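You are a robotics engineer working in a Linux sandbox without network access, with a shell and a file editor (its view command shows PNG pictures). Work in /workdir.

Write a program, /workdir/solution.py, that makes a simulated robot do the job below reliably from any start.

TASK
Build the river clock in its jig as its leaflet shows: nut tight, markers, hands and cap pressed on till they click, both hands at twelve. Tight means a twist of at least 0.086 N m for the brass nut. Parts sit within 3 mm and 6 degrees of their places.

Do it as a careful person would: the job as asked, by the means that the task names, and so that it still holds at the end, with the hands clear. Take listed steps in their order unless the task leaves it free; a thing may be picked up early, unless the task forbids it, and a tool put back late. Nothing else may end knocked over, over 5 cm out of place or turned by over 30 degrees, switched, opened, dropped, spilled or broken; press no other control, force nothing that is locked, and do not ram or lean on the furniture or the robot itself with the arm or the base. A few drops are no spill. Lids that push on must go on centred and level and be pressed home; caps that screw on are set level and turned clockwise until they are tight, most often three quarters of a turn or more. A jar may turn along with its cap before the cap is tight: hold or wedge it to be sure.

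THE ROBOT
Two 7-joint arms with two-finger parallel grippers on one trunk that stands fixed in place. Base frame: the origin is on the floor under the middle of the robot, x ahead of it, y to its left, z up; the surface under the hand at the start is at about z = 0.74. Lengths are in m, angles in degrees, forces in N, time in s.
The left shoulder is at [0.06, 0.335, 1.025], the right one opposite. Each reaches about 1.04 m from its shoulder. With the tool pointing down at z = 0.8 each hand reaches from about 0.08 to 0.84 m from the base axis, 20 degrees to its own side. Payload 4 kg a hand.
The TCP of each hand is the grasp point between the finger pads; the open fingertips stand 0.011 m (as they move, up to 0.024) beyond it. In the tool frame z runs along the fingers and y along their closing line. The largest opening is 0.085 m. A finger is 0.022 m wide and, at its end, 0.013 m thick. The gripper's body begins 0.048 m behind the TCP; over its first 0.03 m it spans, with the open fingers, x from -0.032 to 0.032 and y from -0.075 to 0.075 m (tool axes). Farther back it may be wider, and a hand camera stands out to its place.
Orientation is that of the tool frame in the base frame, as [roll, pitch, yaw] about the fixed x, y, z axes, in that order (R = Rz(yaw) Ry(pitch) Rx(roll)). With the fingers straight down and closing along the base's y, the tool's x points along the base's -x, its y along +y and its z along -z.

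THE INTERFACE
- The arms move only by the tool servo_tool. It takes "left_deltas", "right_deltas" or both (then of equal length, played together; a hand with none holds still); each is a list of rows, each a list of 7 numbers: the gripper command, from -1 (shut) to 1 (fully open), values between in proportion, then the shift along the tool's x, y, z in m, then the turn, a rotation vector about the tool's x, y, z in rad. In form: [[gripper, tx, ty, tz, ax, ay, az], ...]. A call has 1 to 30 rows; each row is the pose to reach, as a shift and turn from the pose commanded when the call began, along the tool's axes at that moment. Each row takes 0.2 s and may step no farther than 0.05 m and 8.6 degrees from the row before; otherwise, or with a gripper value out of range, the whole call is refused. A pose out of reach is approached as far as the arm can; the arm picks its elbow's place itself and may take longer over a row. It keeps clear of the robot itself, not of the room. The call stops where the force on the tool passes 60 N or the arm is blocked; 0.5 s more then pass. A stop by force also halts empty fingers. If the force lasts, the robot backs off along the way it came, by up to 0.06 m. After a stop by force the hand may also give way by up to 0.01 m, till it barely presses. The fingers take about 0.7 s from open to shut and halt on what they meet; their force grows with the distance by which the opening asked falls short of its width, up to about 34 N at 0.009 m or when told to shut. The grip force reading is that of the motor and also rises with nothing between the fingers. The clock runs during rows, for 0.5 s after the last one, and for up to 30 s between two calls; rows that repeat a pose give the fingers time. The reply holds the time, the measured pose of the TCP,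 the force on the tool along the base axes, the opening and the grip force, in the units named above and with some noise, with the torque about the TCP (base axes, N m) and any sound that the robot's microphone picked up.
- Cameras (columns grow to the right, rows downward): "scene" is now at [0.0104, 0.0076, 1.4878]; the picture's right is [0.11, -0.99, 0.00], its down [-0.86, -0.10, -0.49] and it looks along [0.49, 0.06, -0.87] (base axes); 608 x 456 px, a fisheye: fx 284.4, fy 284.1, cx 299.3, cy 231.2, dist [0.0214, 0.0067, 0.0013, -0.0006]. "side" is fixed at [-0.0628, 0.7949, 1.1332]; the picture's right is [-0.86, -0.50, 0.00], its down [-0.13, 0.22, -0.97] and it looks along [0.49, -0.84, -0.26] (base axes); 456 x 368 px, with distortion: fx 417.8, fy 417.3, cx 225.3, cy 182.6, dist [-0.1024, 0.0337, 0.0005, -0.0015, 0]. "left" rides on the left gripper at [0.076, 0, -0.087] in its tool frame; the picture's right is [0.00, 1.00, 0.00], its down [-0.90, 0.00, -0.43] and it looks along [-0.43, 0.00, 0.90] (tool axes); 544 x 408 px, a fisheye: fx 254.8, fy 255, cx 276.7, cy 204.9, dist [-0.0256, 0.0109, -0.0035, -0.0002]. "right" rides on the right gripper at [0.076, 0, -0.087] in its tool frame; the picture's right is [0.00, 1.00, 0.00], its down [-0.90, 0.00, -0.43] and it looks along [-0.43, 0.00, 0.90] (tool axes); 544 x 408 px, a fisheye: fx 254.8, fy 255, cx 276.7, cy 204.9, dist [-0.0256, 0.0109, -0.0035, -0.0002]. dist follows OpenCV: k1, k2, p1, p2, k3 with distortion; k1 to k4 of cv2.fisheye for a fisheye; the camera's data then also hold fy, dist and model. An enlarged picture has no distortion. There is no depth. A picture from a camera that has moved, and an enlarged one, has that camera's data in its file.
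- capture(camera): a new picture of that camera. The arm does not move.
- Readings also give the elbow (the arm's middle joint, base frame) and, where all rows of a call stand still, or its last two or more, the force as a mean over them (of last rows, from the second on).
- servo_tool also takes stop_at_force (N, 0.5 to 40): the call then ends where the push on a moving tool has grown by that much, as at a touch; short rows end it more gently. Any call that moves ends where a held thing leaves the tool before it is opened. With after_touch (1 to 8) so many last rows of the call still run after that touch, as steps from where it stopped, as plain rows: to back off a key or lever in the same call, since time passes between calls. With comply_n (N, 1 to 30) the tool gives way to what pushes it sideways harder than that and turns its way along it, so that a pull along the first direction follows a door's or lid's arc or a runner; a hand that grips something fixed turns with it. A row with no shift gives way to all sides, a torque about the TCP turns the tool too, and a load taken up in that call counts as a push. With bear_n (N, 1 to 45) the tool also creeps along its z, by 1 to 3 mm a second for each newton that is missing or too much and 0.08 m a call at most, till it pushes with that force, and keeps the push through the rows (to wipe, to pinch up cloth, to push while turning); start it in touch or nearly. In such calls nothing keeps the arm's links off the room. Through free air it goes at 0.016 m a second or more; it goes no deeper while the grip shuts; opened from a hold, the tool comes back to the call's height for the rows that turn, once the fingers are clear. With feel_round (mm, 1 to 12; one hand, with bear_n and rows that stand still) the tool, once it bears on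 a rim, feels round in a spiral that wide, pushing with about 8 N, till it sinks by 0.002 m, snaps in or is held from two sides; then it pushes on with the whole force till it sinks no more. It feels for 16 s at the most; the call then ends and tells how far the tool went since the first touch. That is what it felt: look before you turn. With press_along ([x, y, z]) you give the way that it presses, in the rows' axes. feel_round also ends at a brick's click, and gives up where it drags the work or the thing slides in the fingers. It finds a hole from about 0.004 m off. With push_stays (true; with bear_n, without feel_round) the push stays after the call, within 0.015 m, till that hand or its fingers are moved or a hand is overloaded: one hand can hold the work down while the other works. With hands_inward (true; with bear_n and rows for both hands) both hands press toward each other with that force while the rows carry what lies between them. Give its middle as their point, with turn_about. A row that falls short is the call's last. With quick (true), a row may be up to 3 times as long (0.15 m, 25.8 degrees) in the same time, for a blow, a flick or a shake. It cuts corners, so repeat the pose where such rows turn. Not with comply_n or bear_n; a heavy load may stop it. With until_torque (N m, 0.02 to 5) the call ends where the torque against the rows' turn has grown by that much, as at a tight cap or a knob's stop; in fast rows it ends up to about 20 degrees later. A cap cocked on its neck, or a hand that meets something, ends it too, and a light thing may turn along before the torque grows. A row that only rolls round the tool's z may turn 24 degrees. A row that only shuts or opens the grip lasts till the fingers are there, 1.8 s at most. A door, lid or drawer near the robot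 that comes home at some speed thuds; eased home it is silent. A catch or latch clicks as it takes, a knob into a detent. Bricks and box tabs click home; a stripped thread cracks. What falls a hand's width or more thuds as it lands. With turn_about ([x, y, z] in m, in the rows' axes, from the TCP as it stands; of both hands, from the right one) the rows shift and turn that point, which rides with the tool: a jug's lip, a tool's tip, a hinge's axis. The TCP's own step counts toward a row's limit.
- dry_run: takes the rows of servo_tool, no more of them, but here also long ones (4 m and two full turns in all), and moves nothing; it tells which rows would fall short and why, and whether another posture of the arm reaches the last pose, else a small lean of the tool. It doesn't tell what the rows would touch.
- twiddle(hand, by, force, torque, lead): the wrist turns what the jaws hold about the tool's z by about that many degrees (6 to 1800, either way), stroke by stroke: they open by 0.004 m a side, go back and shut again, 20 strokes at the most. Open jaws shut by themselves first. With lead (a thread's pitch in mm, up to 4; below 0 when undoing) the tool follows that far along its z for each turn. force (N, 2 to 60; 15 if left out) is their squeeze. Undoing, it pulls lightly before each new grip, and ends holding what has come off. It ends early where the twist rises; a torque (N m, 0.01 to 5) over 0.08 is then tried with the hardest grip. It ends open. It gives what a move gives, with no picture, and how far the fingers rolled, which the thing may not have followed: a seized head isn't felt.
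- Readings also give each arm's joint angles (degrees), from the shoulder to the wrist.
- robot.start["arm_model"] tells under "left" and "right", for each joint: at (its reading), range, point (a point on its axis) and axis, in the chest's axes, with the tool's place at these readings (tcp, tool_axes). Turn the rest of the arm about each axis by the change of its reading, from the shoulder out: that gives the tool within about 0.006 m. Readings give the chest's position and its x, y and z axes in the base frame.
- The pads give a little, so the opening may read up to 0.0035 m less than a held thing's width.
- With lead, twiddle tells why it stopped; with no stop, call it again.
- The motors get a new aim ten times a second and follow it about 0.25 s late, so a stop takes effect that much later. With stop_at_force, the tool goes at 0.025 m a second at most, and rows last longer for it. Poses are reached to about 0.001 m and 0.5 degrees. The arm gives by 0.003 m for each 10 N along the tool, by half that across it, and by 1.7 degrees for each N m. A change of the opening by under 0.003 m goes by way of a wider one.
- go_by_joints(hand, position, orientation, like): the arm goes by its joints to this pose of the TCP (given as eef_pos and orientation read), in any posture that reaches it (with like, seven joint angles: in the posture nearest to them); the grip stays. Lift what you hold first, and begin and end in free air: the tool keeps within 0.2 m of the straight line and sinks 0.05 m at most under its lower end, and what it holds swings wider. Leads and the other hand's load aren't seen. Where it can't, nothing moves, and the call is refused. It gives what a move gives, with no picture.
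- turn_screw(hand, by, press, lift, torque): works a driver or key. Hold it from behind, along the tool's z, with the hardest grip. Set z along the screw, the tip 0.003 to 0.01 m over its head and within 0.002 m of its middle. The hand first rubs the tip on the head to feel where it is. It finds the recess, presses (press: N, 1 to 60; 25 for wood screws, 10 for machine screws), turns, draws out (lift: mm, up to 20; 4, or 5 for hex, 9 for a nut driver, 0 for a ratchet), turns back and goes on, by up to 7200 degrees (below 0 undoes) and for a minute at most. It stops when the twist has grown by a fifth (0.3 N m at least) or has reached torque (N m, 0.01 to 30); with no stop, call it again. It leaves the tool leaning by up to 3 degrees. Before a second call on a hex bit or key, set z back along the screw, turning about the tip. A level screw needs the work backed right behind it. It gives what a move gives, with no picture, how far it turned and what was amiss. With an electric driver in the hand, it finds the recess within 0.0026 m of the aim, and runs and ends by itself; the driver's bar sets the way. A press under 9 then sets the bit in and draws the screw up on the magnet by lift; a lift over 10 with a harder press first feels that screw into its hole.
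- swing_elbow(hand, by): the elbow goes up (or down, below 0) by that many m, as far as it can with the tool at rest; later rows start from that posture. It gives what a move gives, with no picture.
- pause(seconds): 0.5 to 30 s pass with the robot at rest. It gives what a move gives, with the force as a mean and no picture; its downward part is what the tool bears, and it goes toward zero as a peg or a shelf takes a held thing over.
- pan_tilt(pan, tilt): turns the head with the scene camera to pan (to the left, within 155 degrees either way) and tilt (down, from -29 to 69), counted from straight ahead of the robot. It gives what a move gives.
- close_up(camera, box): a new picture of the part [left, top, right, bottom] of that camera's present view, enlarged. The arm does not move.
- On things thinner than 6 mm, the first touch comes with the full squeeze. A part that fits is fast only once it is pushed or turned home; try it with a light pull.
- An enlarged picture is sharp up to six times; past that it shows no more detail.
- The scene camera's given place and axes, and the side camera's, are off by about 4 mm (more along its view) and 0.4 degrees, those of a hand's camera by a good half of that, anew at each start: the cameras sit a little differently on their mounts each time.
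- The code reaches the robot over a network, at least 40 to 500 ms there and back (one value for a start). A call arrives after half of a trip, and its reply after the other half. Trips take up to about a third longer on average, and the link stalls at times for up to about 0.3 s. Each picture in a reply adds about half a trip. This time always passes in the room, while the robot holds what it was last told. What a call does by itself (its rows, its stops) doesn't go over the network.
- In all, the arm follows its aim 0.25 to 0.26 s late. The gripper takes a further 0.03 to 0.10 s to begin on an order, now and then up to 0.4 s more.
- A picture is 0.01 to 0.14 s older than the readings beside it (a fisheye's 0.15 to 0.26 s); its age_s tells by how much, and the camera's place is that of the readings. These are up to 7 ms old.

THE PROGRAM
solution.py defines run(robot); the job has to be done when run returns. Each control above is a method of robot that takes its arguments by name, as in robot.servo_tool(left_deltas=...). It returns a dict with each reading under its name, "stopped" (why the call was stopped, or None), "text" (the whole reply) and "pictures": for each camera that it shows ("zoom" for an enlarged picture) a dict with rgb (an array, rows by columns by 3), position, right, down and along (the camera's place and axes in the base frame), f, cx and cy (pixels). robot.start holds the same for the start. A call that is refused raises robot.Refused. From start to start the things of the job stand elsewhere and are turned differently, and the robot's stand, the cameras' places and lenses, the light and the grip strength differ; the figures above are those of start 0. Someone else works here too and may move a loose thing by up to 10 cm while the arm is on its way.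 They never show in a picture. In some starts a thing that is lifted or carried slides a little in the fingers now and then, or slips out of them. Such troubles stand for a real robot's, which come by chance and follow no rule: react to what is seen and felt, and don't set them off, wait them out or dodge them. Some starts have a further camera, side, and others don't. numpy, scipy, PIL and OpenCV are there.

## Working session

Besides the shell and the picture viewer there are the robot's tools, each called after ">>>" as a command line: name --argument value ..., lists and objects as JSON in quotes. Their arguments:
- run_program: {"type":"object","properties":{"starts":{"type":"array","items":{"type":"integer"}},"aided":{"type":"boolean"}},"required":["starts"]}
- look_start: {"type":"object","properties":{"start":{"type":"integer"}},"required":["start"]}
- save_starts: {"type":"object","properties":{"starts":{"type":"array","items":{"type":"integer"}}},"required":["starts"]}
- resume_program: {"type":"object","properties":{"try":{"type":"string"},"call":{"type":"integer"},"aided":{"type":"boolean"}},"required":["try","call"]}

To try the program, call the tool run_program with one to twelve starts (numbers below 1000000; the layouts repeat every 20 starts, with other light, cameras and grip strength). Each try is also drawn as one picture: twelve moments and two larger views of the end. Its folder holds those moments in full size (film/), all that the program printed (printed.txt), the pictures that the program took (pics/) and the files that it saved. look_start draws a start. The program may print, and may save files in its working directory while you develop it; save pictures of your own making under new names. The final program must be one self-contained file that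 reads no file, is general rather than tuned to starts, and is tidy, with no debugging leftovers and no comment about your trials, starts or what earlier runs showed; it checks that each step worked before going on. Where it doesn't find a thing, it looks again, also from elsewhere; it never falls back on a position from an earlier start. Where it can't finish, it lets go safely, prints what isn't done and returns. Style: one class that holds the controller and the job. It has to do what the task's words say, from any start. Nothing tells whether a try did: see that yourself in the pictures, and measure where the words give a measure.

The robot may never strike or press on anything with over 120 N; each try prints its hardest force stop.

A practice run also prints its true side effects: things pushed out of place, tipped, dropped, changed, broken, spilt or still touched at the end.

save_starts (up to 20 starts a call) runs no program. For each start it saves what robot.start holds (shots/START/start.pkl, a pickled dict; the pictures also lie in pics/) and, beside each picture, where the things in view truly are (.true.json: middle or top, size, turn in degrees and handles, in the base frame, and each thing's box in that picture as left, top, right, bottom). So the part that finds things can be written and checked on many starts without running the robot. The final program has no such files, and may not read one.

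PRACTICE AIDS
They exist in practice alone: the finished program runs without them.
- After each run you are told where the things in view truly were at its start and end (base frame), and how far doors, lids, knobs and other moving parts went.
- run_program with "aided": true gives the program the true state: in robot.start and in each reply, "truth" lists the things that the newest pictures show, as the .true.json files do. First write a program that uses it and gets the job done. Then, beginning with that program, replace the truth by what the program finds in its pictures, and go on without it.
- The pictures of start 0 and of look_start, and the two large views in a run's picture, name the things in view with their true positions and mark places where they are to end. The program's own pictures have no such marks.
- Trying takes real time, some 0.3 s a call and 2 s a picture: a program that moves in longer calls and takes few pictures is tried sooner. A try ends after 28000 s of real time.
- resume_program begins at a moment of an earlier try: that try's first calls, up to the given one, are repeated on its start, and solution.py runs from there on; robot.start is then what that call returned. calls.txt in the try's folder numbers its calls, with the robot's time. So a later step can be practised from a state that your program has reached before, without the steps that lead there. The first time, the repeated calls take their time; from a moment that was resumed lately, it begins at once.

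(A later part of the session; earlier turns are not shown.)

```bash
cd /workdir; sed -n 1440,1920p dev/clock.py
```

```text
                  block(self.jig, POCKET + 5 * MM, half=(38 * MM, 38 * MM), yaw=self.jig[3]),
                  block(self.jig, RUBBER.seat, half=(28 * MM, 28 * MM), yaw=self.jig[3]),
                  block(self.axis, SHAFT_TIP, BUSH_WIDTH / 2, bottom=RUBBER.seat), *self.trays]
        blocks += [block(on_jig(x, y), POSTS, 7 * MM) for x in (-49.5, 49.5) for y in (-49.5, 49.5)]
        blocks += [block(on_jig(-84, y), POSTS + 11 * MM, 5 * MM) for y in (-26, 26)]
        blocks += [part_block(part, pose) for part, pose in self.stock + self.mounted]
        if self.twelve is not None:
            blocks.append(block(self.axis, FACE, DIAL_RADIUS, bottom=FACE - DIAL_THICKNESS))
        return blocks

    def ground(self, point):
        """The height of what lies under a point."""
        return max([BENCH] + [one.top for one in self.obstacles()
                              if beside(one, point) < 0 and one.top < point[2] + 3 * MM])

    def follow_trays(self, part):
        """Take stock anew, less a part that is astray, if the head sees that a tray has moved."""
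        before, self.trays = self.trays, spot_trays(self.views)
        if len(before) != len(self.trays) or any(
                apart(old.centre, new.centre) > 6 * MM for old, new in zip(before, self.trays)):
            self.stock = spot_parts(self.views, without(self.loose, part))

    def sightings(self, part, seat):
        """Rough places where the middle of a part may have come to lie, the likeliest first."""
        if self.laid is not None:
            yield self.laid
        home = seat if self.home is None else self.home + part.middle
        way = np.linspace(home, seat, 20) if self.trail is None else self.trail
        for number, (earlier, views) in enumerate(zip(self.reference, self.rounds())):
            if number == 0:
                self.follow_trays(part)
            places, obstacles, shade = [], self.obstacles(), tray_shade(views)
            for view, before in zip(views, earlier):
                for blob in spot_changes(view, before, self.mounted + self.stock):
                    heights = np.arange(SHAFT_TIP, BENCH, -MM)[:, None]
                    sight = through(view.origin, blob.centre, heights)
                    free = np.cumsum(overlap(obstacles, sight) > 0) == 0
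                    place = sight[max(0, free.sum() - 7)]
                    astray = min(apart(place, one) for one in way) / 0.03
                    places.append((astray + unlikeness(part, blob, shade, 10), place))
            places.sort(key=lambda pair: pair[0])
            yield from (place for doubt, place in places[:3] if doubt < 6)
            if number == 0:
                yield from (seat + part.entry / 2 * UP, home)
            yield from (place for _, place in places[:6])

    def examine(self, part, guess, known):
        """Look at a place from two sides, clear of the dial, and fit a part to what is there."""
        def stations(way, near):
            eyes = [at(guess, CRUISE - CAMERA_PLACE[2]) + reach * toward(way)
                    for reach in (near, near + 0.13)]
            return [(eye, (way + 90) % 180) for eye in eyes]

        def cost(option):
            total = option[1] / 10 + abs(wrap(option[0] - 60 * self.examined)) / 1e5
            for eye, yaw in stations(*option):
                total += outside(eye, (0.33, -0.25), (0.6, 0.3))
                total += strain(eye - tool(yaw).apply(CAMERA_PLACE), tool(yaw)) * 5 * MM
                total += sum(max(0, DIAL_RADIUS + 0.015 - apart(through(eye, guess, z), self.axis))
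                             for z in (FACE - DIAL_THICKNESS, FACE)
                             if z > guess[2] + 0.01 and self.twelve is not None)
            return total

        option = min(itertools.product(range(0, 360, 30), (-0.05, 0, 0.05, 0.1)), key=cost)
        self.examined += 1
        views = [self.look_from("right", eye, yaw, guess, 0.04 + part.middle[0], 0.03)
                 for eye, yaw in stations(*option)]
        colours = self.colours[id(part)] / max(self.colours[id(part)].sum(), 1)
        if not part.stem:
            return fit_tumbled(views, part, colours, guess, known, part.tilts)
        found = self.fit_marker(views, part, colours, guess, known)
        if found.score < 2 * FOUND:  # In a shadow only its shape tells a marker.
            shape = fit_tumbled(views, part, 0 * colours, guess, known, part.tilts)
            if abs(shape.up[2]) < 0.7 and shape.score > 2.25 * FOUND:
                return shape
        return found

    def fit_marker(self, views, part, colours, guess, known):
        """How a marker lies. From above both its ends look alike, but its head's height differs."""
        erect, inverted = (fit_tumbled(views, part, colours, guess, known, tilts)
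                           for tilts in (part.tilts[:6], part.tilts[6:]))
        if min(erect.up[2], -inverted.up[2]) < 0.8:
            return max(erect, inverted, key=lambda one: one.evidence)
        on_stem = erect.origin[2] - self.ground(erect.middle) > part.stem - 2 * MM
        return erect if on_stem or erect.score > inverted.score + 0.07 else inverted

    def search(self, part, target):
        """How and where a part lies."""
        seat, seen = target[:3] + yawed(target[3]).apply(part.middle), []
        for guess in self.sightings(part, seat):
            if all(np.linalg.norm(guess - other) > 8 * MM for other in seen):
                seen.append(guess)
                known = self.stock + [(kind, pose) for kind, pose in self.mounted
                                      if max(apart(guess, seat), apart(pose, target)) > 8 * MM]
                found = self.examine(part, guess, known)
                below = apart(found.origin, target) < 4 * MM and found.origin[2] < part.seat - 5 * MM
                if found.score > 2 * FOUND and found.middle[2] > BENCH - 8 * MM and not below:
                    self.laid = found.middle
                    return found
        self.laid = None
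        raise RuntimeError("it isn't to be seen")

    def grips(self, part, found):
        """Ways to take a part; the cheapest let the tool stand it up by a change of its lean."""
        head = found.origin + part.wall / 2 * found.up
        under = part.wall / 2 * abs(found.up[2]) + part.radius * np.hypot(*found.up[:2])
        ground = self.ground(found.middle)
        aloft = head[2] - under - ground > 4 * MM
        floor = head[2] - under - MM if aloft else ground
        above = max(head[2] - floor, under)
        most, stands = 25 if part.blade.size else MOST_LEAN, found.up[2] > STANDS
        ways = list(itertools.product(range(0, 360, 15), range(-40, 51, 10), np.arange(-7, 8, 3.5)))
        if part.blade.size and stands:
            ways += [(turned, 0, way * out) for turned, way in ((0, -1), (180, 1)) for out in (20, 27)]
        for (turned, lean, aside), play in itertools.product(ways, (0.011, 0.006)):
            yaw, aside, by_blade = 45 + wrap(found.yaw + turned - 45), aside * MM, abs(aside) > 7
            sin, cos = np.sin(np.radians(lean)), np.cos(np.radians(lean))
            depth = (above - 11 * MM * abs(sin) - aside * sin) / cos
            turn = tool(yaw, lean)
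            up = turn.inv().apply(found.up)
            upright = np.degrees(np.arctan2(up[0], -up[2]))
            later = np.clip(upright, LEAST_LEAN, most) if abs(up[1]) < 0.6 else 0
            plain = lean == 0 and abs(aside) < MM
            if part.blade.size:
                askew = abs(np.sin(np.radians(turned))) ** (1 + stands) + (90 < turned < 270) / 8
                plain = plain and turned == 0
            elif stands:
                askew = abs(np.cos(np.radians(turned))) * np.hypot(*found.up[:2]) / 4
            else:
                askew = min(abs(up[1]), 0.5)
            width = max(2 * part.radius, (part.top + part.stem) * abs(up[1]))
            across = up[1] * part.stem / 2
            cost = (150 * askew + min(abs(upright - later), 30 + abs(upright - later) / 3)
                    + abs(lean) / 3 + abs(yaw - 90) / 30 + abs(aside) / MM + 15 * (play < 0.01)
                    + 30 * (stands and not plain) * (1 + (part is STEEL and lean == 0))
                    + 40 * max(0, min(3 * MM, under / 2) - depth) / MM)
            yield SimpleNamespace(
                cost=cost, turn=turn, yaw=yaw, later=later, aloft=aloft, plain=plain, play=play,
                width=2 * part.blade[0] if by_blade else width, thin=part.thin or by_blade,
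                roll=-EDGE_ROLL * round(up[1]) * bool(found.roll),
                tips=at(head, floor + above) - turn.apply([aside, across, -depth]))

    def plan_grip(self, part, found):
        """The best grip for which the gripper has room all the way in and the arm has reach."""
        obstacles, best = [*self.obstacles(), *spot_leaflet(self.reference[0]), KEEP_OUT], None
        if part.blade.size:
            obstacles.append(block(found.middle, found.origin[2] + BLADE_THICKNESS, yaw=found.yaw,
                                   half=(part.middle[0], part.blade[0] - 2.5 * MM)))
        for grip in sorted(self.grips(part, found), key=lambda grip: grip.cost):
            if best and grip.cost > best.cost:
                break
            back = grip.turn.apply(-UP)
            way = grip.tips + np.array([min(out, 0.07) * back + max(0, out - 0.07) * UP
                                        for out in np.arange(0, 0.13, 0.014)])
            hull = way[:, None] + grip.turn.apply(gripper_hull(grip.width + grip.play))
            tcps = [way[0] + 0.024 * back, at(way[-1] + 0.024 * back, CRUISE)]
            grip.cost += (40 * max(0, overlap(obstacles, hull, 2.5 * MM).max() / MM - 1)
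                          + 2 * overlap(obstacles, hull[0], 8 * MM).max() / MM
                          + 6 * max(strain(tcp, grip.turn) for tcp in tcps)
                          + 50 * sum(apart(miss.tips, grip.tips) < 0.01
                                     and abs(wrap(miss.yaw - grip.yaw, 180)) < 10
                                     for miss in self.misses))
            if best is None or grip.cost < best.cost:
                best = grip
        return best

    def comes_loose(self, way):
        """Draw what the fingers hold a little way, and ease it back unless it comes freely."""
        start = self.pose("right")[0]
        self.anchor("right", start)
        self.shift("right", 3 * MM * way, MM)
        pull = -(self.call("pause", seconds=1)["right_ft_force"] @ way)
        self.width["right"] = self.state["right_opening"]
        self.check_hold("right")
        if pull > 1.3:
            self.move("right", start, step=MM)
        return pull <= 1.3

    def pick_up(self, part, found, grip):
        """Take a part however it lies; False if a light pull doesn't move it."""
        back = grip.turn.apply(-UP)
        place = grip.tips + fingertip(2 * part.radius) * back
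        self.travel("right", place + 0.07 * back, grip.turn, grip.width + grip.play)
        try:
            if self.move("right", place + 0.012 * back, step=5 * MM, stop_at_force=4):
                self.move("right", place - 3 * MM * back * (not grip.aloft), step=2 * MM,
                          stop_at_force=4)
            if (self.pose("right")[0] - place) @ back > 5 * MM:
                raise RuntimeError("the fingers met something on their way down")
            self.pinch(grip.width) if grip.thin and not grip.aloft else self.take("right")
            self.note_held(found.origin, found.middle)
            free = self.state["right_opening"] < grip.width + 2.5 * MM and self.comes_loose(back)
            if not free:
                self.grip("right", grip.width + grip.play)
            return free
        finally:
            self.move("right", place + 0.07 * back, step=0.01)

    def lay_down(self, part, lean=0, roll=0):
        """Set the held part down, with the tool at a lean or a roll, on a flat place with room."""
        if part is RUBBER:
            rest = self.jig[:3] + yawed(self.jig[3]).apply([-0.08, JIG_BERTH, 0])
        elif part.blade.size and self.trays:
            rest = at(self.trays[0].centre, self.trays[0].top)
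        elif part is CAP:
            rest = at(self.axis, FACE) + 0.036 * toward(self.twelve - 105)
        else:
            rest = at(self.axis, FACE) + 0.043 * toward(self.twelve - 45)
        turn = tool(60 if part is RUBBER else LEAN_YAW - 180 * (roll < 0), lean, roll)
        place = rest + (part.stem + 0.018) * UP - turn.apply(self.in_hand)
        self.travel("right", place + 0.01 * UP * bool(roll), turn)
        self.check_hold("right")
        self.probe("right", 0.035, 3, 1.5 * MM)
        self.grip("right", self.state["right_opening"] + 0.01)
        self.shift("right", turn.apply(-0.025 * UP) + 0.02 * UP * (not roll), 6 * MM)
        self.laid = at(place + turn.apply(self.middle_in_hand), rest[2] + 7 * MM)
        self.misses = []

    def retrieve(self, part, target):
        """Find a part again, stand it up and grip it; False if it is on its target."""
        if self.holds("right"):
            self.lay_down(part)
        elif part.thin and self.laid is None and self.see_seated(part, target) is not None:
            return False
        for _ in range(4):
            found = self.search(part, target)
            upright = found.up[2] > STANDS
            arrived = ((upright or part.stem or part is NUT) and apart(found.origin, target) < 3.5 * MM
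                       and found.origin[2] - part.seat < MM + (not part.thin) * part.entry + 2 * MM)
            grip = self.plan_grip(part, found)
            self.misses.append(grip)
            if arrived and len(self.misses) == 1:
                return False
            levels = [self.ground(found.middle) + part.stem]
            levels += [TRAY for tray in self.trays if beside(tray, found.origin) < 0
                       and (tray.top == HOLDER) == bool(part.stem)]
            level = min(levels, key=lambda z: abs(z - found.origin[2] - MM))
            if (upright and grip.plain and abs(level - found.origin[2]) < 6 * MM
                    and (part.thin or len(self.misses) < 4) and not (arrived and part is NUT)
                    and self.grasp(part, np.r_[at(found.origin, level), grip.yaw], grip.play)):
                return True
            if self.pick_up(part, found, grip):
                self.lay_down(part, grip.later, grip.roll)
            elif arrived:
                return False
        raise RuntimeError("it won't stand up")

    # --- Setting the small parts -----------------------------------------------------------------

    def straighten(self, part, target):
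        """Turn a held clock hand to its target's yaw; return a part's offset and a view of it."""
        tcp, turn = self.pose("right")
        offset = turn.apply(self.in_hand)
        held, score, view = self.see(part, [*(tcp + offset), yaw_of(turn)], 3 * MM, 15)
        if score > FOUND:
            offset = held[:3] - view.tcp
        if part.blade.size:
            self.move("right", self.aim["right"][0],
                      yawed(wrap(target[3] - held[3])) * turn if score > FOUND else tool(target[3]))
        return offset, view

    def offer(self, part, target):
        """Carry the held part over its target; return the TCP's place for its seat, and a view."""
        turn = tool(target[3], lean_of(self.aim["right"][1]))
        offset = turn.apply(self.in_hand)
        drop = -offset[2]
        way = np.linspace(self.aim["right"][0], target[:3], 40)
        over_shaft = min(apart(point, self.axis) for point in way) < 0.035
        top = SHAFT_TIP if over_shaft else FACE + 2 * MM
        self.bring("right", at(target, top + 0.012 + part.stem) - offset, turn,
                   TRAY + 0.014 + max(part.stem, -part.bite / 2) + drop)
        if part.stem and over_shaft:
            self.settle("right", at(target, FACE + 0.012 + part.stem + drop))
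        self.check_hold("right")
        offset, view = self.straighten(part, target)
        return at(target[:3] - offset, part.seat + drop), view

    def release(self, part):
        self.grip("right", 2 * part.radius + 5.5 * MM)
        self.laid = None

    def see_seated(self, part, target, turn=12):
        """The pose of a part on the shaft as seen from above, or None if it isn't there."""
        gap, over = 2 * part.radius + 0.02, at(target, SHAFT_TIP + 0.035)
        if apart(self.aim["right"][0], target) > 0.01:
            self.travel("right", over, tool(target[3]), gap)
        else:
            self.rise("right", SHAFT_TIP + 0.03)
            self.gap["right"] = gap
            self.settle("right", over, tool(target[3]) if part.blade.size else None)
        pose, score, view = self.see(part, target, 4 * MM, turn)
        # A part that sits too high seems to lie farther from the camera.
        near = apart(pose, target[:3] + MM * toward(bearing(view.origin - target[:3]))) < 3.6 * MM
        return pose if score > 0.6 * FOUND and near else None

    def confirm(self, part, target, turn=12):
        pose = self.see_seated(part, target, turn)
        if pose is None:
            raise RuntimeError("it doesn't sit on the shaft")
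        self.axis = at(self.axis + (pose[:3] - self.axis) / 3, self.axis[2])
        return pose

    def note_set(self, part, pose):
        self.loose = without(self.loose, part)
        self.mounted.append((part, pose))

    def on_shaft(self, part, yaw):
        return np.r_[at(self.axis, part.seat), yaw]

    def set_washer(self, part):
        target = self.on_shaft(part, 90)
        if self.obtain(part, target):
            self.lower("right", self.offer(part, target)[0], part.entry)
            self.release(part)
        self.confirm(part, target)
        self.note_set(part, target)

    def start_thread(self, target):
        """Put the held nut on its thread and give it a first turn."""
        self.lower("right", self.offer(NUT, target)[0], NUT.entry)
        if self.height("right") > NUT.seat + 5.5 * MM + self.in_hand[2]:
            self.bear("right", 5, feel_round=3)
        place, turn = self.aim["right"]
        self.follow("right", line("right", [(place, turn), (place, tool(target[3] - 140))], MM),
                    bear_n=4)
        self.anchor("right", self.pose("right")[0])
        self.grip("right", 2 * NUT.radius + 8 * MM)

    def set_nut(self):
        target = self.on_shaft(NUT, 130)
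        height = NUT.seat + 3 * MM + fingertip(2 * NUT.radius)
        if self.obtain(NUT, target):
            self.start_thread(target)
        else:
            self.travel("right", at(target, height), tool(target[3] - 140), 2 * NUT.radius + 8 * MM)
        for _ in range(9):
            self.aim["right"] = (self.aim["right"][0], tool(target[3] - 140))
            self.anchor("right", at((self.pose("right")[0] + target[:3]) / 2, height))
            reply = self.call("twiddle", hand="right", by=360, force=15, torque=NUT_TORQUE,
                              lead=NUT_LEAD)
            self.aim["right"], self.gap["right"] = self.pose("right"), self.state["right_opening"]
            if "rose to the torque" in reply["text"]:
                break
            if abs(self.gap["right"] - 2 * NUT.radius - 8 * MM) > 4 * MM:
                raise RuntimeError("the fingers lost it")
        else:
            raise RuntimeError("it doesn't come tight")
        self.confirm(NUT, target)
        self.note_set(NUT, target)

    def push(self):
        """Press on, yielding sideways, unless the part has clicked."""
        if not self.clicks:
            self.bear("right", PRESS_FORCE + 3 * min(self.failures, 4), comply_n=1.5)

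    def insert(self, part, place, force=3):
        """Press the held part home and let go of it. A grip across the first frees a jam."""
        self.lower("right", place, part.entry, force)
        self.push()
        for turn in (-90, 90):
            if self.clicks or part.blade.size or self.height("right") < place[2]:
                break
            self.check_hold("right")
            self.release(part)
            self.move("right", self.aim["right"][0], yawed(turn) * self.aim["right"][1])
            self.take("right", 2 * part.radius)
            self.push()
        self.release(part)

    def press(self, part, target):
        """Press a part home with the fingertips, unless it has clicked."""
        if not self.clicks:
            gap = 2 * part.bore + MM if part.bore else 0
            seated = part.seat + part.top + fingertip(gap)
            self.travel("right", at(target, seated + 0.014), tool(target[3]), gap)
            if not self.probe("right", 0.017, 3, 1.5 * MM):
                raise RuntimeError("it isn't in its place")
            self.push()
            if not self.clicks and abs(self.height("right") - seated) > MM:
                raise RuntimeError("it didn't click")
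            self.clicks += 1

    def set_marker(self, hour):
        part = marker(hour)
        hole = np.r_[at(self.axis + HOUR_RADIUS * toward(self.twelve - 30 * hour), FACE), 90]
        if self.obtain(part, hole):
            place, view = self.offer(part, hole)
            seen, score = fit(view, arc(hole_radius(hour), 0), hole, [4 * MM, 4 * MM, 0, 0], MM)
            if score > FOUND:
                place += (seen - hole)[:3]
                self.twelve += wrap(bearing(seen[:3] - self.axis) - bearing(hole[:3] - self.axis)) / 2
            self.insert(part, place)
        self.press(part, hole)
        self.note_set(part, hole)

    def twelve_on_shaft(self, part):
        return self.on_shaft(part, (self.jig[3] + self.twelve) / 2)

    def turn_to_twelve(self, part, slack):
        """Turn a clock hand on its shaft until it points to twelve."""
        target = self.twelve_on_shaft(part)
        for _ in range(4):
            pose = self.confirm(part, target, 180)
            pose[3] = wrap(pose[3])
            if abs(pose[3] - target[3]) < slack:
                return
            if self.grasp(part, pose + [0, 0, 1.5 * MM, 0]):
                self.straighten(part, target)
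                self.release(part)
        raise RuntimeError("it doesn't point to twelve")

    def set_hand(self, part):
        target = self.twelve_on_shaft(part)
        if self.obtain(part, target):
            self.insert(part, self.offer(part, target)[0], 5)
        self.press(part, target)
        self.turn_to_twelve(part, 2.5)
        self.note_set(part, target)

    def set_cap(self):
        target = self.on_shaft(CAP, 90)
        if self.obtain(CAP, target):
            self.insert(CAP, self.offer(CAP, target)[0])
        self.press(CAP, target)
        self.confirm(CAP, target)
        self.note_set(CAP, target)

    # --- The job ---------------------------------------------------------------------------------

    def steps(self):
        return [
            ("finding the jig", self.prepare),
            ("movement", self.set_movement),
            ("movement check", self.check_movement),
            ("rubber washer", partial(self.set_washer, RUBBER)),
            ("dial", self.set_dial),
            ("dial check", self.check_dial),
            ("steel washer", partial(self.set_washer, STEEL)),
            ("nut", self.set_nut),
            ("dial check", self.check_dial),
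            *((f"marker {hour}", partial(self.set_marker, hour))
              for hour in (12, 3, 6, 9, 4, 5, 7, 8, 10, 11, 1, 2)),
            ("dial check", partial(self.check_dial, True)),
            ("hour hand", partial(self.set_hand, HOUR)),
            ("minute hand", partial(self.set_hand, MINUTE)),
            ("cap", self.set_cap),
            ("hand check", partial(self.turn_to_twelve, MINUTE, 4)),
        ]

    def attempt(self, name, step):
        """Do a step, anew if it goes wrong; whether it worked."""
        self.begin_step()
        for _ in range(TRIES):
            try:
                self.unhand()
                step()
                return True
            except (RuntimeError, self.robot.Refused) as trouble:
                print(f"{name}: {trouble}")
                self.failures += 1
        return False

    def clear_away(self, hand):
        self.put_back(hand)
        self.park(hand)

    def build(self):
        steps = self.steps()
        while steps and self.attempt(*steps[0]):
            steps.pop(0)
        for hand in ("right", "left"):
            self.attempt(f"clearing the {hand} hand", partial(self.clear_away, hand))
        if steps:
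            print("Not done:", ", ".join(name for name, _ in steps))
        else:
            print("The clock is built.")


def run(robot):
    ClockBuilder(robot).build()
```

```bash
cd /workdir; cat /tmp/t.py; cat dev/tr.sh; cat dev/wrap.py; ls runs 2>/dev/null | tail -5; ls
```

```text
import os
_n = int(os.getcwd().split('start')[-1]) if 'start' in os.getcwd() else 0
_steps = Logged.steps
def _topple_test(self):
    for k in range(4):
        taken = self.fetch_movement(); self.vacated = taken[:3] if self.vacated is None else self.vacated
        if taken is None: return
        yaw = [-90, -50, -75, -120, -100][(k + _n) % 5]
        self.travel('left', self.vacated + (0.06 + 0.01 * k) * UP, tool(yaw, 60))
        self.move('left', self.aim['left'][0], tool(yaw, 84)); self.grip('left', 0.08); self.move('left', self.aim['left'][0] + 0.05 * UP, tool(yaw, 60))
        _log('TOPPLED'); self.views = []
        for _ in range(4):
            taken = self.fetch_movement()
            if taken is not None: _log('UPRIGHT'); self.put_back('left'); break
            _log('TILT BACK', self.tilt_movement_back()); self.views = []
def _sel(self):
    s = _steps(self)
    if 80 <= _n < 100: return s[:1] + [('topple', partial(_topple_test, self))] + s[1:3]
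    return s
Logged.steps = _sel
if 100 <= _n < 200:
    TRIES = 9; DROP = '^(marker 12|marker 9|marker 5|marker 1|hour hand|minute hand|cap)$'
elif _n < 100: TRIES = 2
_attempt = Logged.attempt
def _att(self, name, step):
    def timed():
        if self.state['t'] > 2700 and not name.startswith('clear'): raise RuntimeError('test time is over')
        step()
    return _attempt(self, name, timed)
Logged.attempt = _att
#!/bin/bash
# tr.sh run first_step last_step [width]
sed -n "/== step $2 /,/== step $3 /p" /workdir/runs/$1/trace.txt | sed 's/_c<//; s/stopped in row/row/; s/(right hand)://; s/the right tool went since the first touch/went/; s/ 180.0,/ 180,/; s/RuntimeError//' | grep -v -E "CHANGES|park|^[0-9]+ t[0-9.]+ (rise|anchor|lean)[ <]|settle[<a-z_]* r \[[-0-9. ]* 9[0-9][0-9]\.[0-9]\]" | cut -c1-${4:-150}


# ================= development wrapper =================
import pickle as _pk, sys as _sys, traceback as _tb, re as _re
_LOG = open('trace.txt', 'w'); _OV = []; _N = [0]; _STEP = ['']
def _log(*a): print(*a, file=_LOG); _LOG.flush()
def _r(v, k=1000): return '[' + ' '.join(f'{x*k:.1f}' for x in v) + ']'
_fit = fit
def fit(view, outline, guess, spans, step):
    pose, score = _fit(view, outline, guess, spans, step)
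    f = _sys._getframe(1); name = f.f_code.co_name
    if name == 'fit_solid':
        if 'finer' not in f.f_locals: return pose, score
        guess = f.f_locals['guess']; f = f.f_back; name = f.f_code.co_name
    if name == '<genexpr>' or name == '<listcomp>': f = f.f_back; name = f.f_code.co_name
    if name in ('see', 'fit_dial', 'see_dial'): name += '<' + f.f_back.f_code.co_name
    _log(f'    FIT#{len(_OV)} {name} score {score:.2f} at {_r(pose[:3])} yaw {pose[3]:.1f} d {_r(pose[:3]-np.array(guess)[:3])} {pose[3]-guess[3]:.1f}')
    uv = project(view, placed(outline, np.array([pose])))[0, :, 0]
    c = (uv.min(0)+uv.max(0))/2; r = np.ptp(uv, axis=0).max()*0.75+25
    A = np.array([[160/r, 0, 160-160/r*c[0]], [0, 160/r, 160-160/r*c[1]]])
    im = cv2.warpAffine(view.rgb, A, (320, 320), flags=cv2.INTER_AREA)
    for p in uv @ A[:, :2].T + A[:, 2]: cv2.circle(im, tuple(np.round(p*16).astype(int)), 14, (255, 0, 255), -1, cv2.LINE_AA, 4)
    _OV.append((f'{len(_OV)} {_STEP[0]} {name.split("<")[-1]} {score:.2f}', cv2.imencode('.jpg', im[..., ::-1])[1].tobytes()))
    return pose, score
_NAMES = {id(v): k for k, v in list(globals().items()) if isinstance(v, SimpleNamespace)}
_TRUE = dict(RUBBER='rubber', STEEL='steel', NUT='nut', BRASS='brass hour', MAPLE='maple', HOUR='hour hand', MINUTE='minute', CAP='cap')
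_CASES, _CHANGES, _B = [], [], [None]
def _pack(v): return {**vars(v), 'rgb': cv2.imencode('.jpg', v.rgb, [1, 95])[1]}
def _unpack(v): return SimpleNamespace(**{**v, 'rgb': cv2.imdecode(v['rgb'], 1)})
def _things():
    th = _B[0].state.get('truth') or []
    return th['things'] if isinstance(th, dict) else th
_fit_tumbled = fit_tumbled
def fit_tumbled(views, part, colours, guess, known, tilts):
    f = _fit_tumbled(views, part, colours, guess, known, tilts)
    return f if _sys._getframe(1).f_code.co_name == '<genexpr>' else _note(f, views, part, colours, guess, known)
def _note(f, views, part, colours, guess, known):
    name = _NAMES[id(part)]
    th = sorted([t for t in _things() if _TRUE[name] in t['name']], key=lambda t: apart(t['centre'], guess))[:1]
    _log(f'    TUMBLED#{len(_CASES)} {name} ev {f.evidence:.0f} score {f.score:.2f} guess {_r(guess)} at {_r(f.middle)} yaw {f.yaw:.0f} tilt {f.tilt:.0f} roll {f.roll}', *[f"TRUE {_r(t['centre'])} {t['yaw']} {t['tilt']}" for t in th])
    _CASES.append(dict(part=name, guess=guess, views=[_pack(v) for v in views], found=vars(f), truth=th, step=_STEP[0], colours=colours.astype('f2'), known=[(_NAMES[id(p)], q) for p, q in known])); return f
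_spot_changes = spot_changes
def spot_changes(view, earlier, known):
    out = _spot_changes(view, earlier, known); _log('    CHANGES', *[_r(p.centre[:2]) for p in out][:8])
    _CHANGES.append(dict(view=_pack(view), earlier=_pack(earlier), known=[(_NAMES[id(p)], q) for p, q in known], step=_STEP[0])); return out
class Logged(ClockBuilder):
    seen = []
    def call(self, control, **kw):
        _N[0] += 1; reply = super().call(control, **kw)
        if 't' in reply and control != 'dry_run' and (_sys._getframe(1).f_code.co_name != 'anchor' or reply['stopped']):
            h = kw.get('hand') or ('left' if 'left_deltas' in kw else 'right'); s = self.state
            f = _sys._getframe(1); names = []
            while f and f.f_code.co_name != 'attempt': names.append(f.f_code.co_name); f = f.f_back
            extra = [l[:110] for l in reply['text'].split('\n') if not l.startswith(('t:', 'left_', 'right_', 'chest', 'head', 'stops so far', 'truth', 'hardest')) and 'joints allow' not in l]
            extra = [_re.sub(r'the force on the tool changed.*', 'touch', e).replace('the commanded pose is now', '') for e in extra if e]
            o = s[h+'_orientation']
            if 'left_deltas' in kw and 'right_deltas' in kw:
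                extra = [f"| r {_r(s['right_eef_pos'])} F{_r(s['right_ft_force'],1)}"] + extra
            _log(f"{_N[0]} t{s['t']} {'<'.join([n for n in names if n not in ("follow","move","carry","_c")][:2])} {h[0]} {_r(s[h+'_eef_pos'])} {o[0]%360:.1f},{o[1]:.1f},{o[2]:.1f} F{_r(s[h+'_ft_force'],1)} op{s[h+'_opening']*1000:.1f}", *extra, *([f"ELBOW {s['right_elbow']}"] if s['right_elbow'][1] < -0.36 else []))
        return reply
    def look(self, camera, point, half):
        v = super().look(camera, point, half)
        self.seen.append((_N[0], _STEP[0], {k: x for k, x in vars(v).items() if k != 'rgb'})); return v
    def fit_marker(self, *a): return _note(super().fit_marker(*a), *a)
    def plan_grip(self, part, found):
        g = super().plan_grip(part, found); lean = -g.turn.as_euler('xyz', degrees=True)[1]
        _log(f'    PLAN cost {g.cost:.0f} yaw {g.yaw:.0f} lean {lean:.0f} later {g.later:.0f} tips {_r(g.tips)} plain {g.plain} thin {g.thin} ground {self.ground(found.middle):.3f}'); return g
    countdown = None
    def arm_drop(self, hand, most):
        if self.dropped.count(_STEP[0]) < DROPS.get(_STEP[0], 1) and _re.search(DROP, _STEP[0]):
            self.dropped = self.dropped + (_STEP[0],); rng = np.random.default_rng(int(self.state['t'] * 10)); self.drop_hand = hand
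            self.countdown = int(rng.integers(2, 5) if rng.random() < 0.15 else rng.integers(5, most))
    def offer(self, part, target):
        self.arm_drop('right', 38 if part.stem else 30)
        return super().offer(part, target)
    def bring(self, hand, *a):
        if hand == 'left': self.arm_drop('left', 30)
        return super().bring(hand, *a)
    dropped = ()
    def follow(self, hand, poses, **options):
        if self.countdown is not None and hand == self.drop_hand:
            if self.countdown >= len(poses) and not options: self.countdown -= len(poses)
            else:
                n = 0 if options else self.countdown; self.countdown = None
                if n > 20: super().follow(hand, poses[:n - 5]); poses, n = poses[n - 5:], 5
                poses = (list(poses) + [poses[-1]] * 4)[:n + 4]; rows = self.rows(hand, poses)
                for row in rows[hand + '_deltas'][n:]: row[0] = 2 * (self.state[hand + '_opening'] + 0.008) / FULL_OPENING - 1
                _log('    DROP at', _r(poses[n][0])); self.call('servo_tool', **rows); self.aim[hand] = poses[-1]
                self.gap[hand] = self.state[hand + '_opening']; self.rise(hand, self.aim[hand][0][2] + 0.02 + 0.05 * (hand == 'left')); self.grip(hand, 0)
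                raise RuntimeError('forced drop')
        return super().follow(hand, poses, **options)
    def steps(self):
        return super().steps()[FIRST:LAST]
    def attempt(self, name, step):
        self.count = getattr(self, 'count', -1) + 1; _STEP[0] = name
        d = {k: v for k, v in vars(self).items() if k not in ('robot', 'lens', 'views', 'reference')}
        d['state'] = {k: v for k, v in self.state.items() if k not in ('pictures', 'truth')}
        d['loose'] = [_NAMES[id(p)] for p in self.loose]
        for k in ('stock', 'mounted'): d[k] = [(_NAMES[id(p)], q) for p, q in d[k]]
        d['colours'] = {_NAMES[k]: c.astype('f2') if c.any() else 0 for k, c in self.colours.items()}
        if self.count < 7 or self.count == FIRST: REFS[self.count] = ([_pack(v) for v in self.views], [[_pack(v) for v in g] for g in self.reference])
        STATES[self.count] = (_N[0], _pk.dumps(d))
        _log(f'== step {self.count} {name} after call {_N[0]}')
        def traced():
            try: step()
            except Exception as e:
                _log('!! ', name, repr(e))
                raise
        ok = super().attempt(name, traced)
        if not ok and GO_ON and name.startswith(('rubber', 'steel', 'nut', 'marker', 'hour', 'minute', 'cap')):
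            print('SKIPPED', name); super().attempt('clear', partial(self.put_back, 'right')); return True
        return ok
STATES, REFS = {}, {}; GO_ON = False; DROPS = {}
def restore(robot):
    old = _pk.load(open(RESUME, 'rb')); b = Logged.__new__(Logged); _N[0], d = old['states'][FIRST]; vars(b).update(_pk.loads(d))
    views, ref = old['refs'][max(k for k in old['refs'] if k <= FIRST)]
    b.robot, b.lens, b.views, b.reference = robot, old['lens'], [_unpack(v) for v in views], [[_unpack(v) for v in g] for g in ref]; b.count -= 1
    b.loose = [globals()[n] for n in b.loose]
    b.colours = {id(globals()[k]): np.zeros((48, 48, 48)) + c for k, c in b.colours.items()}
    for k in ('stock', 'mounted'): setattr(b, k, [(globals()[n], q) for n, q in getattr(b, k)])
    return b
def run(robot):
    b = _B[0] = restore(robot) if RESUME else Logged(robot)
    try: b.build()
    except Exception: print(_tb.format_exc()[-900:])
    print('t', b.state.get('t'), 'calls', _N[0])
    _pk.dump(dict(states=STATES, refs=REFS, lens=b.lens, ov=_OV, seen=b.seen, cases=_CASES, changes=_CHANGES), open('dev.pkl', 'wb'))
053_start110
053_start113
053_start116
053_start81
053_start88
__pycache__
dev
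pics
runs
shots
solution.py
start0
trace.txt
```

```bash
cd /workdir; cat /tmp/c.py; cat /tmp/ch.py; cat /tmp/seq.py; cat /tmp/last.py; cat dev/mk.py
```

```text
import sys; sys.path.insert(0,'/workdir/dev')
from cases import *
cs={c['id']:c for r in {i.split('#')[0] for i in sys.argv[1].split(',')} for c in load(r.replace(':','_start'))}; ims=[];labs=[]
for i in sys.argv[1].split(','):
    c=cs[i]; part=getattr(clock,c['part']); views=[unpack(v) for v in c['views']]
    f=fit_tumbled(views,part,c['colours'].astype(float),c['guess'],[(getattr(clock,n),q) for n,q in c['known']],part.tilts) if len(sys.argv)>2 else SimpleNamespace(**c['found'])
    ims.append(tiles(views,part,f,240)); labs.append(f"{i} {c['part'][:3]} s{f.score:.2f} e{f.evidence:.0f} t{f.tilt:.0f} r{getattr(f,'roll',0)}")
montage(ims,'/tmp/m.png',3,None,labs)
import sys; sys.path.insert(0,'/workdir/dev')
from cases import *
run=sys.argv[1]; d=pickle.load(open(f'/workdir/runs/{run}/dev.pkl','rb'))['changes']; ims=[]
x0,y0,h=[float(v) for v in sys.argv[3].split(',')]
for i in [int(k) for k in sys.argv[2].split(',')]:
    c=d[i]; v,e=unpack(c['view']),unpack(c['earlier']); known=[(getattr(clock,n),q) for n,q in c['known']]
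    out=spot_changes(v,e,known); print(i,[(np.round(b.centre[:2]*1000).astype(int).tolist(),b.area) for b in out])
    row=[]
    for w in (v,e):
        p,pts=top_view([w],TRAY); a=int((x0-h-0.27)*1000); b=int((y0-h+0.46)*1000); n=int(2*h*1000)
        p=p.clip(0,255).astype('u1')
        if w is v:
            for bl in out: cv2.circle(p,(int((bl.centre[1]+0.46)*1000),int((bl.centre[0]-0.27)*1000)),14,(255,0,255),1)
        p=np.pad(p,((300,300),(300,300),(0,0)))
        row.append(cv2.resize(p[a+300:a+n+300,b+300:b+n+300][::-1,::-1],(380,380)))
    ims.append(np.concatenate(row,0))
cv2.imwrite('/tmp/m.png',np.concatenate(ims,1)[...,::-1])
import sys,glob,cv2,numpy as np
d,a,b=sys.argv[1],int(sys.argv[2]),int(sys.argv[3]); S=int(sys.argv[4]) if len(sys.argv)>4 else 220; W=1540//S
fs=sorted(glob.glob(f'/workdir/runs/{d}/pics/*_zoom.png'),key=lambda s:int(s.split('/')[-1].split('_')[0]))[a:b or None]
ims=[]
for f in fs:
    im=cv2.resize(cv2.imread(f),(S,S),interpolation=cv2.INTER_AREA); cv2.putText(im,f.split('/')[-1].split('_')[0],(4,18),0,0.6,(0,255,255),2); ims.append(im)
while len(ims)%W: ims.append(ims[0]*0)
cv2.imwrite('/tmp/m.png',np.vstack([np.hstack(ims[i:i+W]) for i in range(0,len(ims),W)]))
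import sys,glob,cv2,numpy as np
ims=[]
for d in sorted(glob.glob(f'/workdir/runs/{sys.argv[1]}_*')):
    f=sorted(glob.glob(d+'/pics/*_zoom.png'),key=lambda s:int(s.split('/')[-1].split('_')[0]))[-1]
    im=cv2.resize(cv2.imread(f),(300,300),interpolation=cv2.INTER_AREA); cv2.putText(im,d.split('start')[-1],(4,18),0,0.6,(0,255,255),2); ims.append(im)
while len(ims)%5: ims.append(ims[0]*0)
cv2.imwrite('/tmp/m.png',np.vstack([np.hstack(ims[i:i+5]) for i in range(0,len(ims),5)]))
"""mk.py [first] [last] [resume run folder]: build the logged solution.py"""
import sys,pickle,os
a=sys.argv[1:]+[None]*3
first=int(a[0] or 0); last=int(a[1]) if a[1] and a[1]!='-' else None; res=a[2] and f'/workdir/runs/{a[2]}/dev.pkl'
drop=os.environ.get("DROP","^$"); extra=open(os.environ['EXTRA']).read() if 'EXTRA' in os.environ else ''
open('/workdir/solution.py','w').write(open('/workdir/dev/clock.py').read()+f'\nFIRST, LAST, RESUME, DROP = {first}, {last}, {res!r}, {drop!r}\n'+open('/workdir/dev/wrap.py').read()+extra)
if res: print('call',pickle.load(open(res,'rb'))['states'][first][0])
```

```bash
cd /workdir; dev/tr.sh 053_start110 24 25 170 | grep -E "==|!!|DROP|TUMBLED|PLAN" | head -70; echo; sed -n '/== step 24/,$p' runs/053_start110/trace.txt | grep CHANGES | head -12; cat runs/053_start110/printed.txt | tail -20
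```

```text
== step 24 cap after call 895
    DROP at [475.7 54.4 890.0]
!!  cap ('forced drop')
    TUMBLED#24 CAP ev -7 score 0.44 guess [464.5 70.6 853.8] at [461.5 72.0 843.6] yaw 188 tilt 0 roll 0
    TUMBLED#25 CAP ev -12 score 0.42 guess [616.5 -154.0 760.0] at [618.8 -154.9 751.2] yaw 56 tilt 84 roll 0
    TUMBLED#26 CAP ev 20 score 0.28 guess [494.3 56.0 832.0] at [503.9 62.7 838.7] yaw 210 tilt 102 roll 0
    TUMBLED#27 CAP ev -32 score 0.10 guess [717.0 -424.7 747.0] at [709.5 -456.3 745.9] yaw 19 tilt 90 roll 0
    TUMBLED#28 CAP ev -37 score 0.02 guess [727.5 -459.0 747.0] at [709.0 -462.3 746.4] yaw 26 tilt 90 roll 0
    TUMBLED#29 CAP ev -38 score 0.01 guess [669.6 -443.8 747.0] at [690.2 -457.6 744.7] yaw 176 tilt 96 roll 0
    TUMBLED#30 CAP ev -43 score -0.04 guess [694.8 -454.3 747.0] at [671.8 -472.1 728.9] yaw 172 tilt 90 roll 0
    TUMBLED#31 CAP ev -35 score 0.06 guess [691.3 -437.7 747.0] at [697.9 -457.0 746.7] yaw 26 tilt 90 roll 0
    TUMBLED#32 CAP ev -16 score 0.32 guess [515.2 -17.5 763.0] at [537.8 -8.4 756.1] yaw 90 tilt 90 roll 0
    TUMBLED#33 CAP ev -34 score 0.07 guess [462.9 -18.0 763.0] at [455.1 -2.0 781.7] yaw 158 tilt 90 roll 0
    TUMBLED#34 CAP ev 27 score 0.46 guess [507.4 56.0 832.0] at [506.4 60.8 831.0] yaw 116 tilt 96 roll 0
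    TUMBLED#35 CAP ev -37 score 0.04 guess [317.2 -104.3 747.0] at [316.6 -103.6 777.0] yaw 248 tilt 96 roll 0
    TUMBLED#36 CAP ev -4 score 0.12 guess [465.5 -23.1 831.0] at [470.2 2.5 830.5] yaw 319 tilt 84 roll 0
    TUMBLED#37 CAP ev -37 score 0.07 guess [317.8 -123.7 747.0] at [310.7 -110.9 779.7] yaw 0 tilt 102 roll 0
    TUMBLED#38 CAP ev -2 score 0.19 guess [455.2 104.5 832.0] at [456.3 131.4 827.4] yaw 4 tilt 84 roll 0
    TUMBLED#39 CAP ev -40 score -0.01 guess [292.0 147.6 747.0] at [310.4 141.0 774.2] yaw 116 tilt 96 roll 0
!!  cap ("it isn't to be seen")
    TUMBLED#40 CAP ev -11 score 0.36 guess [464.5 70.6 853.8] at [461.5 67.0 836.6] yaw 199 tilt 0 roll 0
    TUMBLED#41 CAP ev -15 score 0.36 guess [616.5 -154.0 760.0] at [617.6 -153.3 751.3] yaw 56 tilt 90 roll 0
    TUMBLED#42 CAP ev 30 score 0.42 guess [494.3 55.5 832.0] at [505.8 61.8 831.3] yaw 116 tilt 84 roll 0
    TUMBLED#43 CAP ev -40 score -0.00 guess [660.8 -428.3 747.0] at [676.1 -430.0 773.3] yaw 188 tilt 90 roll 0
    TUMBLED#44 CAP ev -40 score -0.01 guess [720.5 -420.2 747.0] at [700.6 -430.1 774.5] yaw 23 tilt 90 roll 0
    TUMBLED#45 CAP ev 32 score 0.43 guess [526.1 55.0 832.0] at [506.5 61.8 832.9] yaw 116 tilt 84 roll 0
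    TUMBLED#46 CAP ev -6 score 0.10 guess [413.5 -5.9 823.0] at [431.1 15.3 830.6] yaw 172 tilt 78 roll 0
    TUMBLED#47 CAP ev 19 score 0.29 guess [506.3 55.3 832.0] at [505.3 63.0 838.4] yaw 210 tilt 90 roll 0
    TUMBLED#48 CAP ev -1 score 0.17 guess [417.5 24.7 832.0] at [415.2 36.2 828.8] yaw 7 tilt 90 roll 0
    TUMBLED#49 CAP ev -3 score 0.14 guess [408.0 54.3 832.0] at [409.7 38.6 824.7] yaw 82 tilt 96 roll 0
    TUMBLED#50 CAP ev -39 score 0.01 guess [318.7 -104.8 747.0] at [291.7 -107.2 738.3] yaw 315 tilt 90 roll 0
    TUMBLED#51 CAP ev -0 score 0.24 guess [555.9 64.7 824.0] at [533.9 69.4 829.4] yaw -8 tilt 0 roll 0
    TUMBLED#52 CAP ev -8 score 0.06 guess [386.6 61.4 832.0] at [401.6 72.1 815.9] yaw 4 tilt 78 roll 0
    TUMBLED#53 CAP ev -39 score 0.01 guess [305.1 27.9 747.0] at [272.0 53.5 692.8] yaw 45 tilt 84 roll 0
    TUMBLED#54 CAP ev -31 score 0.09 guess [306.4 -415.6 747.0] at [289.8 -426.9 735.8] yaw 146 tilt 90 roll 0
    TUMBLED#55 CAP ev -5 score 0.14 guess [443.8 94.4 832.0] at [452.0 66.7 818.4] yaw 19 tilt 90 roll 0
!!  cap ("it isn't to be seen")
    TUMBLED#56 CAP ev -11 score 0.35 guess [464.5 70.6 853.8] at [458.3 82.4 863.7] yaw 176 tilt 90 roll 0
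    TUMBLED#57 CAP ev -12 score 0.38 guess [616.5 -154.0 760.0] at [618.2 -153.7 751.7] yaw 53 tilt 90 roll 0
    TUMBLED#58 CAP ev 21 score 0.39 guess [494.3 55.5 832.0] at [506.3 61.3 831.7] yaw 112 tilt 96 roll 0
    TUMBLED#59 CAP ev 18 score 0.29 guess [506.5 58.1 832.0] at [505.4 63.1 837.7] yaw 210 tilt 90 roll 0
    TUMBLED#60 CAP ev 2 score 0.20 guess [469.2 107.0 832.0] at [468.4 130.8 830.5] yaw 349 tilt 78 roll 0
    TUMBLED#61 CAP ev 14 score 0.24 guess [492.3 47.4 832.0] at [504.5 63.3 836.4] yaw 206 tilt 102 roll 0
    TUMBLED#62 CAP ev -2 score 0.14 guess [437.8 104.2 832.0] at [433.6 124.1 828.4] yaw -4 tilt 0 roll 0
    TUMBLED#63 CAP ev 1 score 0.18 guess [438.9 129.2 832.0] at [432.9 124.5 830.1] yaw 4 tilt 0 roll 0
    TUMBLED#64 CAP ev -36 score 0.07 guess [306.9 -316.8 747.0] at [310.5 -322.3 775.4] yaw 173 tilt 78 roll 0
    TUMBLED#65 CAP ev -31 score 0.13 guess [306.9 -346.6 747.0] at [299.8 -354.2 758.9] yaw 180 tilt 78 roll 0
    TUMBLED#66 CAP ev 3 score 0.22 guess [476.8 151.4 832.0] at [469.0 133.5 831.0] yaw 4 tilt 78 roll 0
!!  cap ("it isn't to be seen")
    TUMBLED#67 CAP ev 2 score 0.42 guess [464.5 70.6 853.8] at [461.3 64.0 837.1] yaw 248 tilt 102 roll 0
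    TUMBLED#68 CAP ev -16 score 0.46 guess [616.5 -154.0 760.0] at [617.8 -154.2 752.3] yaw 300 tilt 0 roll 0
    TUMBLED#69 CAP ev 24 score 0.36 guess [494.3 56.0 832.0] at [507.3 61.6 832.3] yaw 300 tilt 90 roll 0
    TUMBLED#70 CAP ev -37 score 0.03 guess [673.0 -436.9 747.0] at [691.8 -456.8 747.2] yaw 176 tilt 96 roll 0
    TUMBLED#71 CAP ev -32 score 0.08 guess [698.5 -433.7 747.0] at [696.4 -455.1 746.5] yaw 26 tilt 90 roll 0
    TUMBLED#72 CAP ev -37 score 0.03 guess [696.7 -455.1 747.0] at [693.0 -456.8 746.5] yaw 172 tilt 96 roll 0
    TUMBLED#73 CAP ev -40 score -0.00 guess [755.8 -430.5 747.0] at [753.8 -457.6 744.3] yaw 22 tilt 84 roll 0
    TUMBLED#74 CAP ev 21 score 0.37 guess [507.7 55.9 832.0] at [506.9 60.9 832.7] yaw 105 tilt 96 roll 0
    TUMBLED#75 CAP ev -34 score 0.10 guess [318.3 -218.4 747.0] at [297.7 -211.1 748.1] yaw 184 tilt 78 roll 0
    TUMBLED#76 CAP ev 22 score 0.40 guess [493.3 46.8 832.0] at [506.4 61.7 829.7] yaw 116 tilt 102 roll 0
    TUMBLED#77 CAP ev -8 score 0.34 guess [344.5 -447.8 747.0] at [334.1 -458.7 741.8] yaw 176 tilt 90 roll 0
    TUMBLED#78 CAP ev -32 score 0.09 guess [519.9 -447.8 747.0] at [504.4 -457.7 745.6] yaw -4 tilt 90 roll 0
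    TUMBLED#79 CAP ev -12 score 0.37 guess [463.9 -82.0 747.0] at [439.8 -89.1 751.8] yaw 270 tilt 84 roll 0
    TUMBLED#80 CAP ev -25 score 0.17 guess [446.4 -238.7 747.0] at [420.6 -239.8 752.5] yaw 266 tilt 90 roll 0
    TUMBLED#81 CAP ev -25 score 0.17 guess [441.4 -274.6 747.0] at [421.0 -282.4 743.3] yaw 23 tilt 90 roll 0
    TUMBLED#82 CAP ev -31 score 0.10 guess [307.0 -219.6 747.0] at [277.8 -211.3 718.0] yaw 86 tilt 90 roll 0
    TUMBLED#83 CAP ev -1 score 0.16 guess [386.7 62.0 832.0] at [405.1 64.2 830.0] yaw 304 tilt 84 roll 0
!!  cap ("it isn't to be seen")
    TUMBLED#84 CAP ev -7 score 0.43 guess [464.5 70.6 853.8] at [462.4 71.8 843.6] yaw 191 tilt 0 roll 0
    TUMBLED#85 CAP ev -16 score 0.46 guess [616.5 -154.0 760.0] at [618.1 -154.9 750.6] yaw 304 tilt 0 roll 0
    TUMBLED#86 CAP ev 24 score 0.38 guess [494.3 55.5 832.0] at [507.1 60.9 833.3] yaw 109 tilt 96 roll 0

    CHANGES
    CHANGES [549.5 61.5]
    CHANGES [683.1 -432.3] [744.6 -426.0] [661.7 -438.4] [736.4 -451.7] [686.6 -448.8] [718.9 -453.3] [708.5 -419.5]
    CHANGES [528.0 -440.5] [300.5 -220.7] [502.5 128.3] [408.0 -14.5] [286.1 -267.8] [293.2 -251.1] [482.6 115.4] [291.1 -94.1]
    CHANGES [480.0 57.2] [404.5 115.0] [301.0 145.5]
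    CHANGES
    CHANGES [549.5 61.0]
    CHANGES [712.0 -415.0] [653.0 -423.0]
    CHANGES [457.1 -19.9] [530.5 -440.0] [300.6 -221.0] [500.9 127.9] [448.4 25.7] [448.0 199.3] [482.5 116.0] [292.1 -251.7]
    CHANGES [315.0 -332.5] [478.0 56.0] [539.5 63.0] [313.5 58.5] [429.4 172.4] [313.7 29.1] [387.5 173.0] [315.0 -402.0]
    CHANGES
    CHANGES [549.5 61.0]
marker 12: forced drop
marker 9: forced drop
marker 5: forced drop
marker 1: forced drop
marker 1: the fingers missed it
marker 1: the right arm: stopped in row 20 (right hand): the held thing left the tool; the commanded pose is now the measured one
hour hand: forced drop
minute hand: forced drop
cap: forced drop
cap: it isn't to be seen
cap: it isn't to be seen
cap: it isn't to be seen
cap: it isn't to be seen
cap: it isn't to be seen
cap: test time is over
cap: test time is over
cap: test time is over
Not done: cap, hand check
t 2820.4 calls 1262
```

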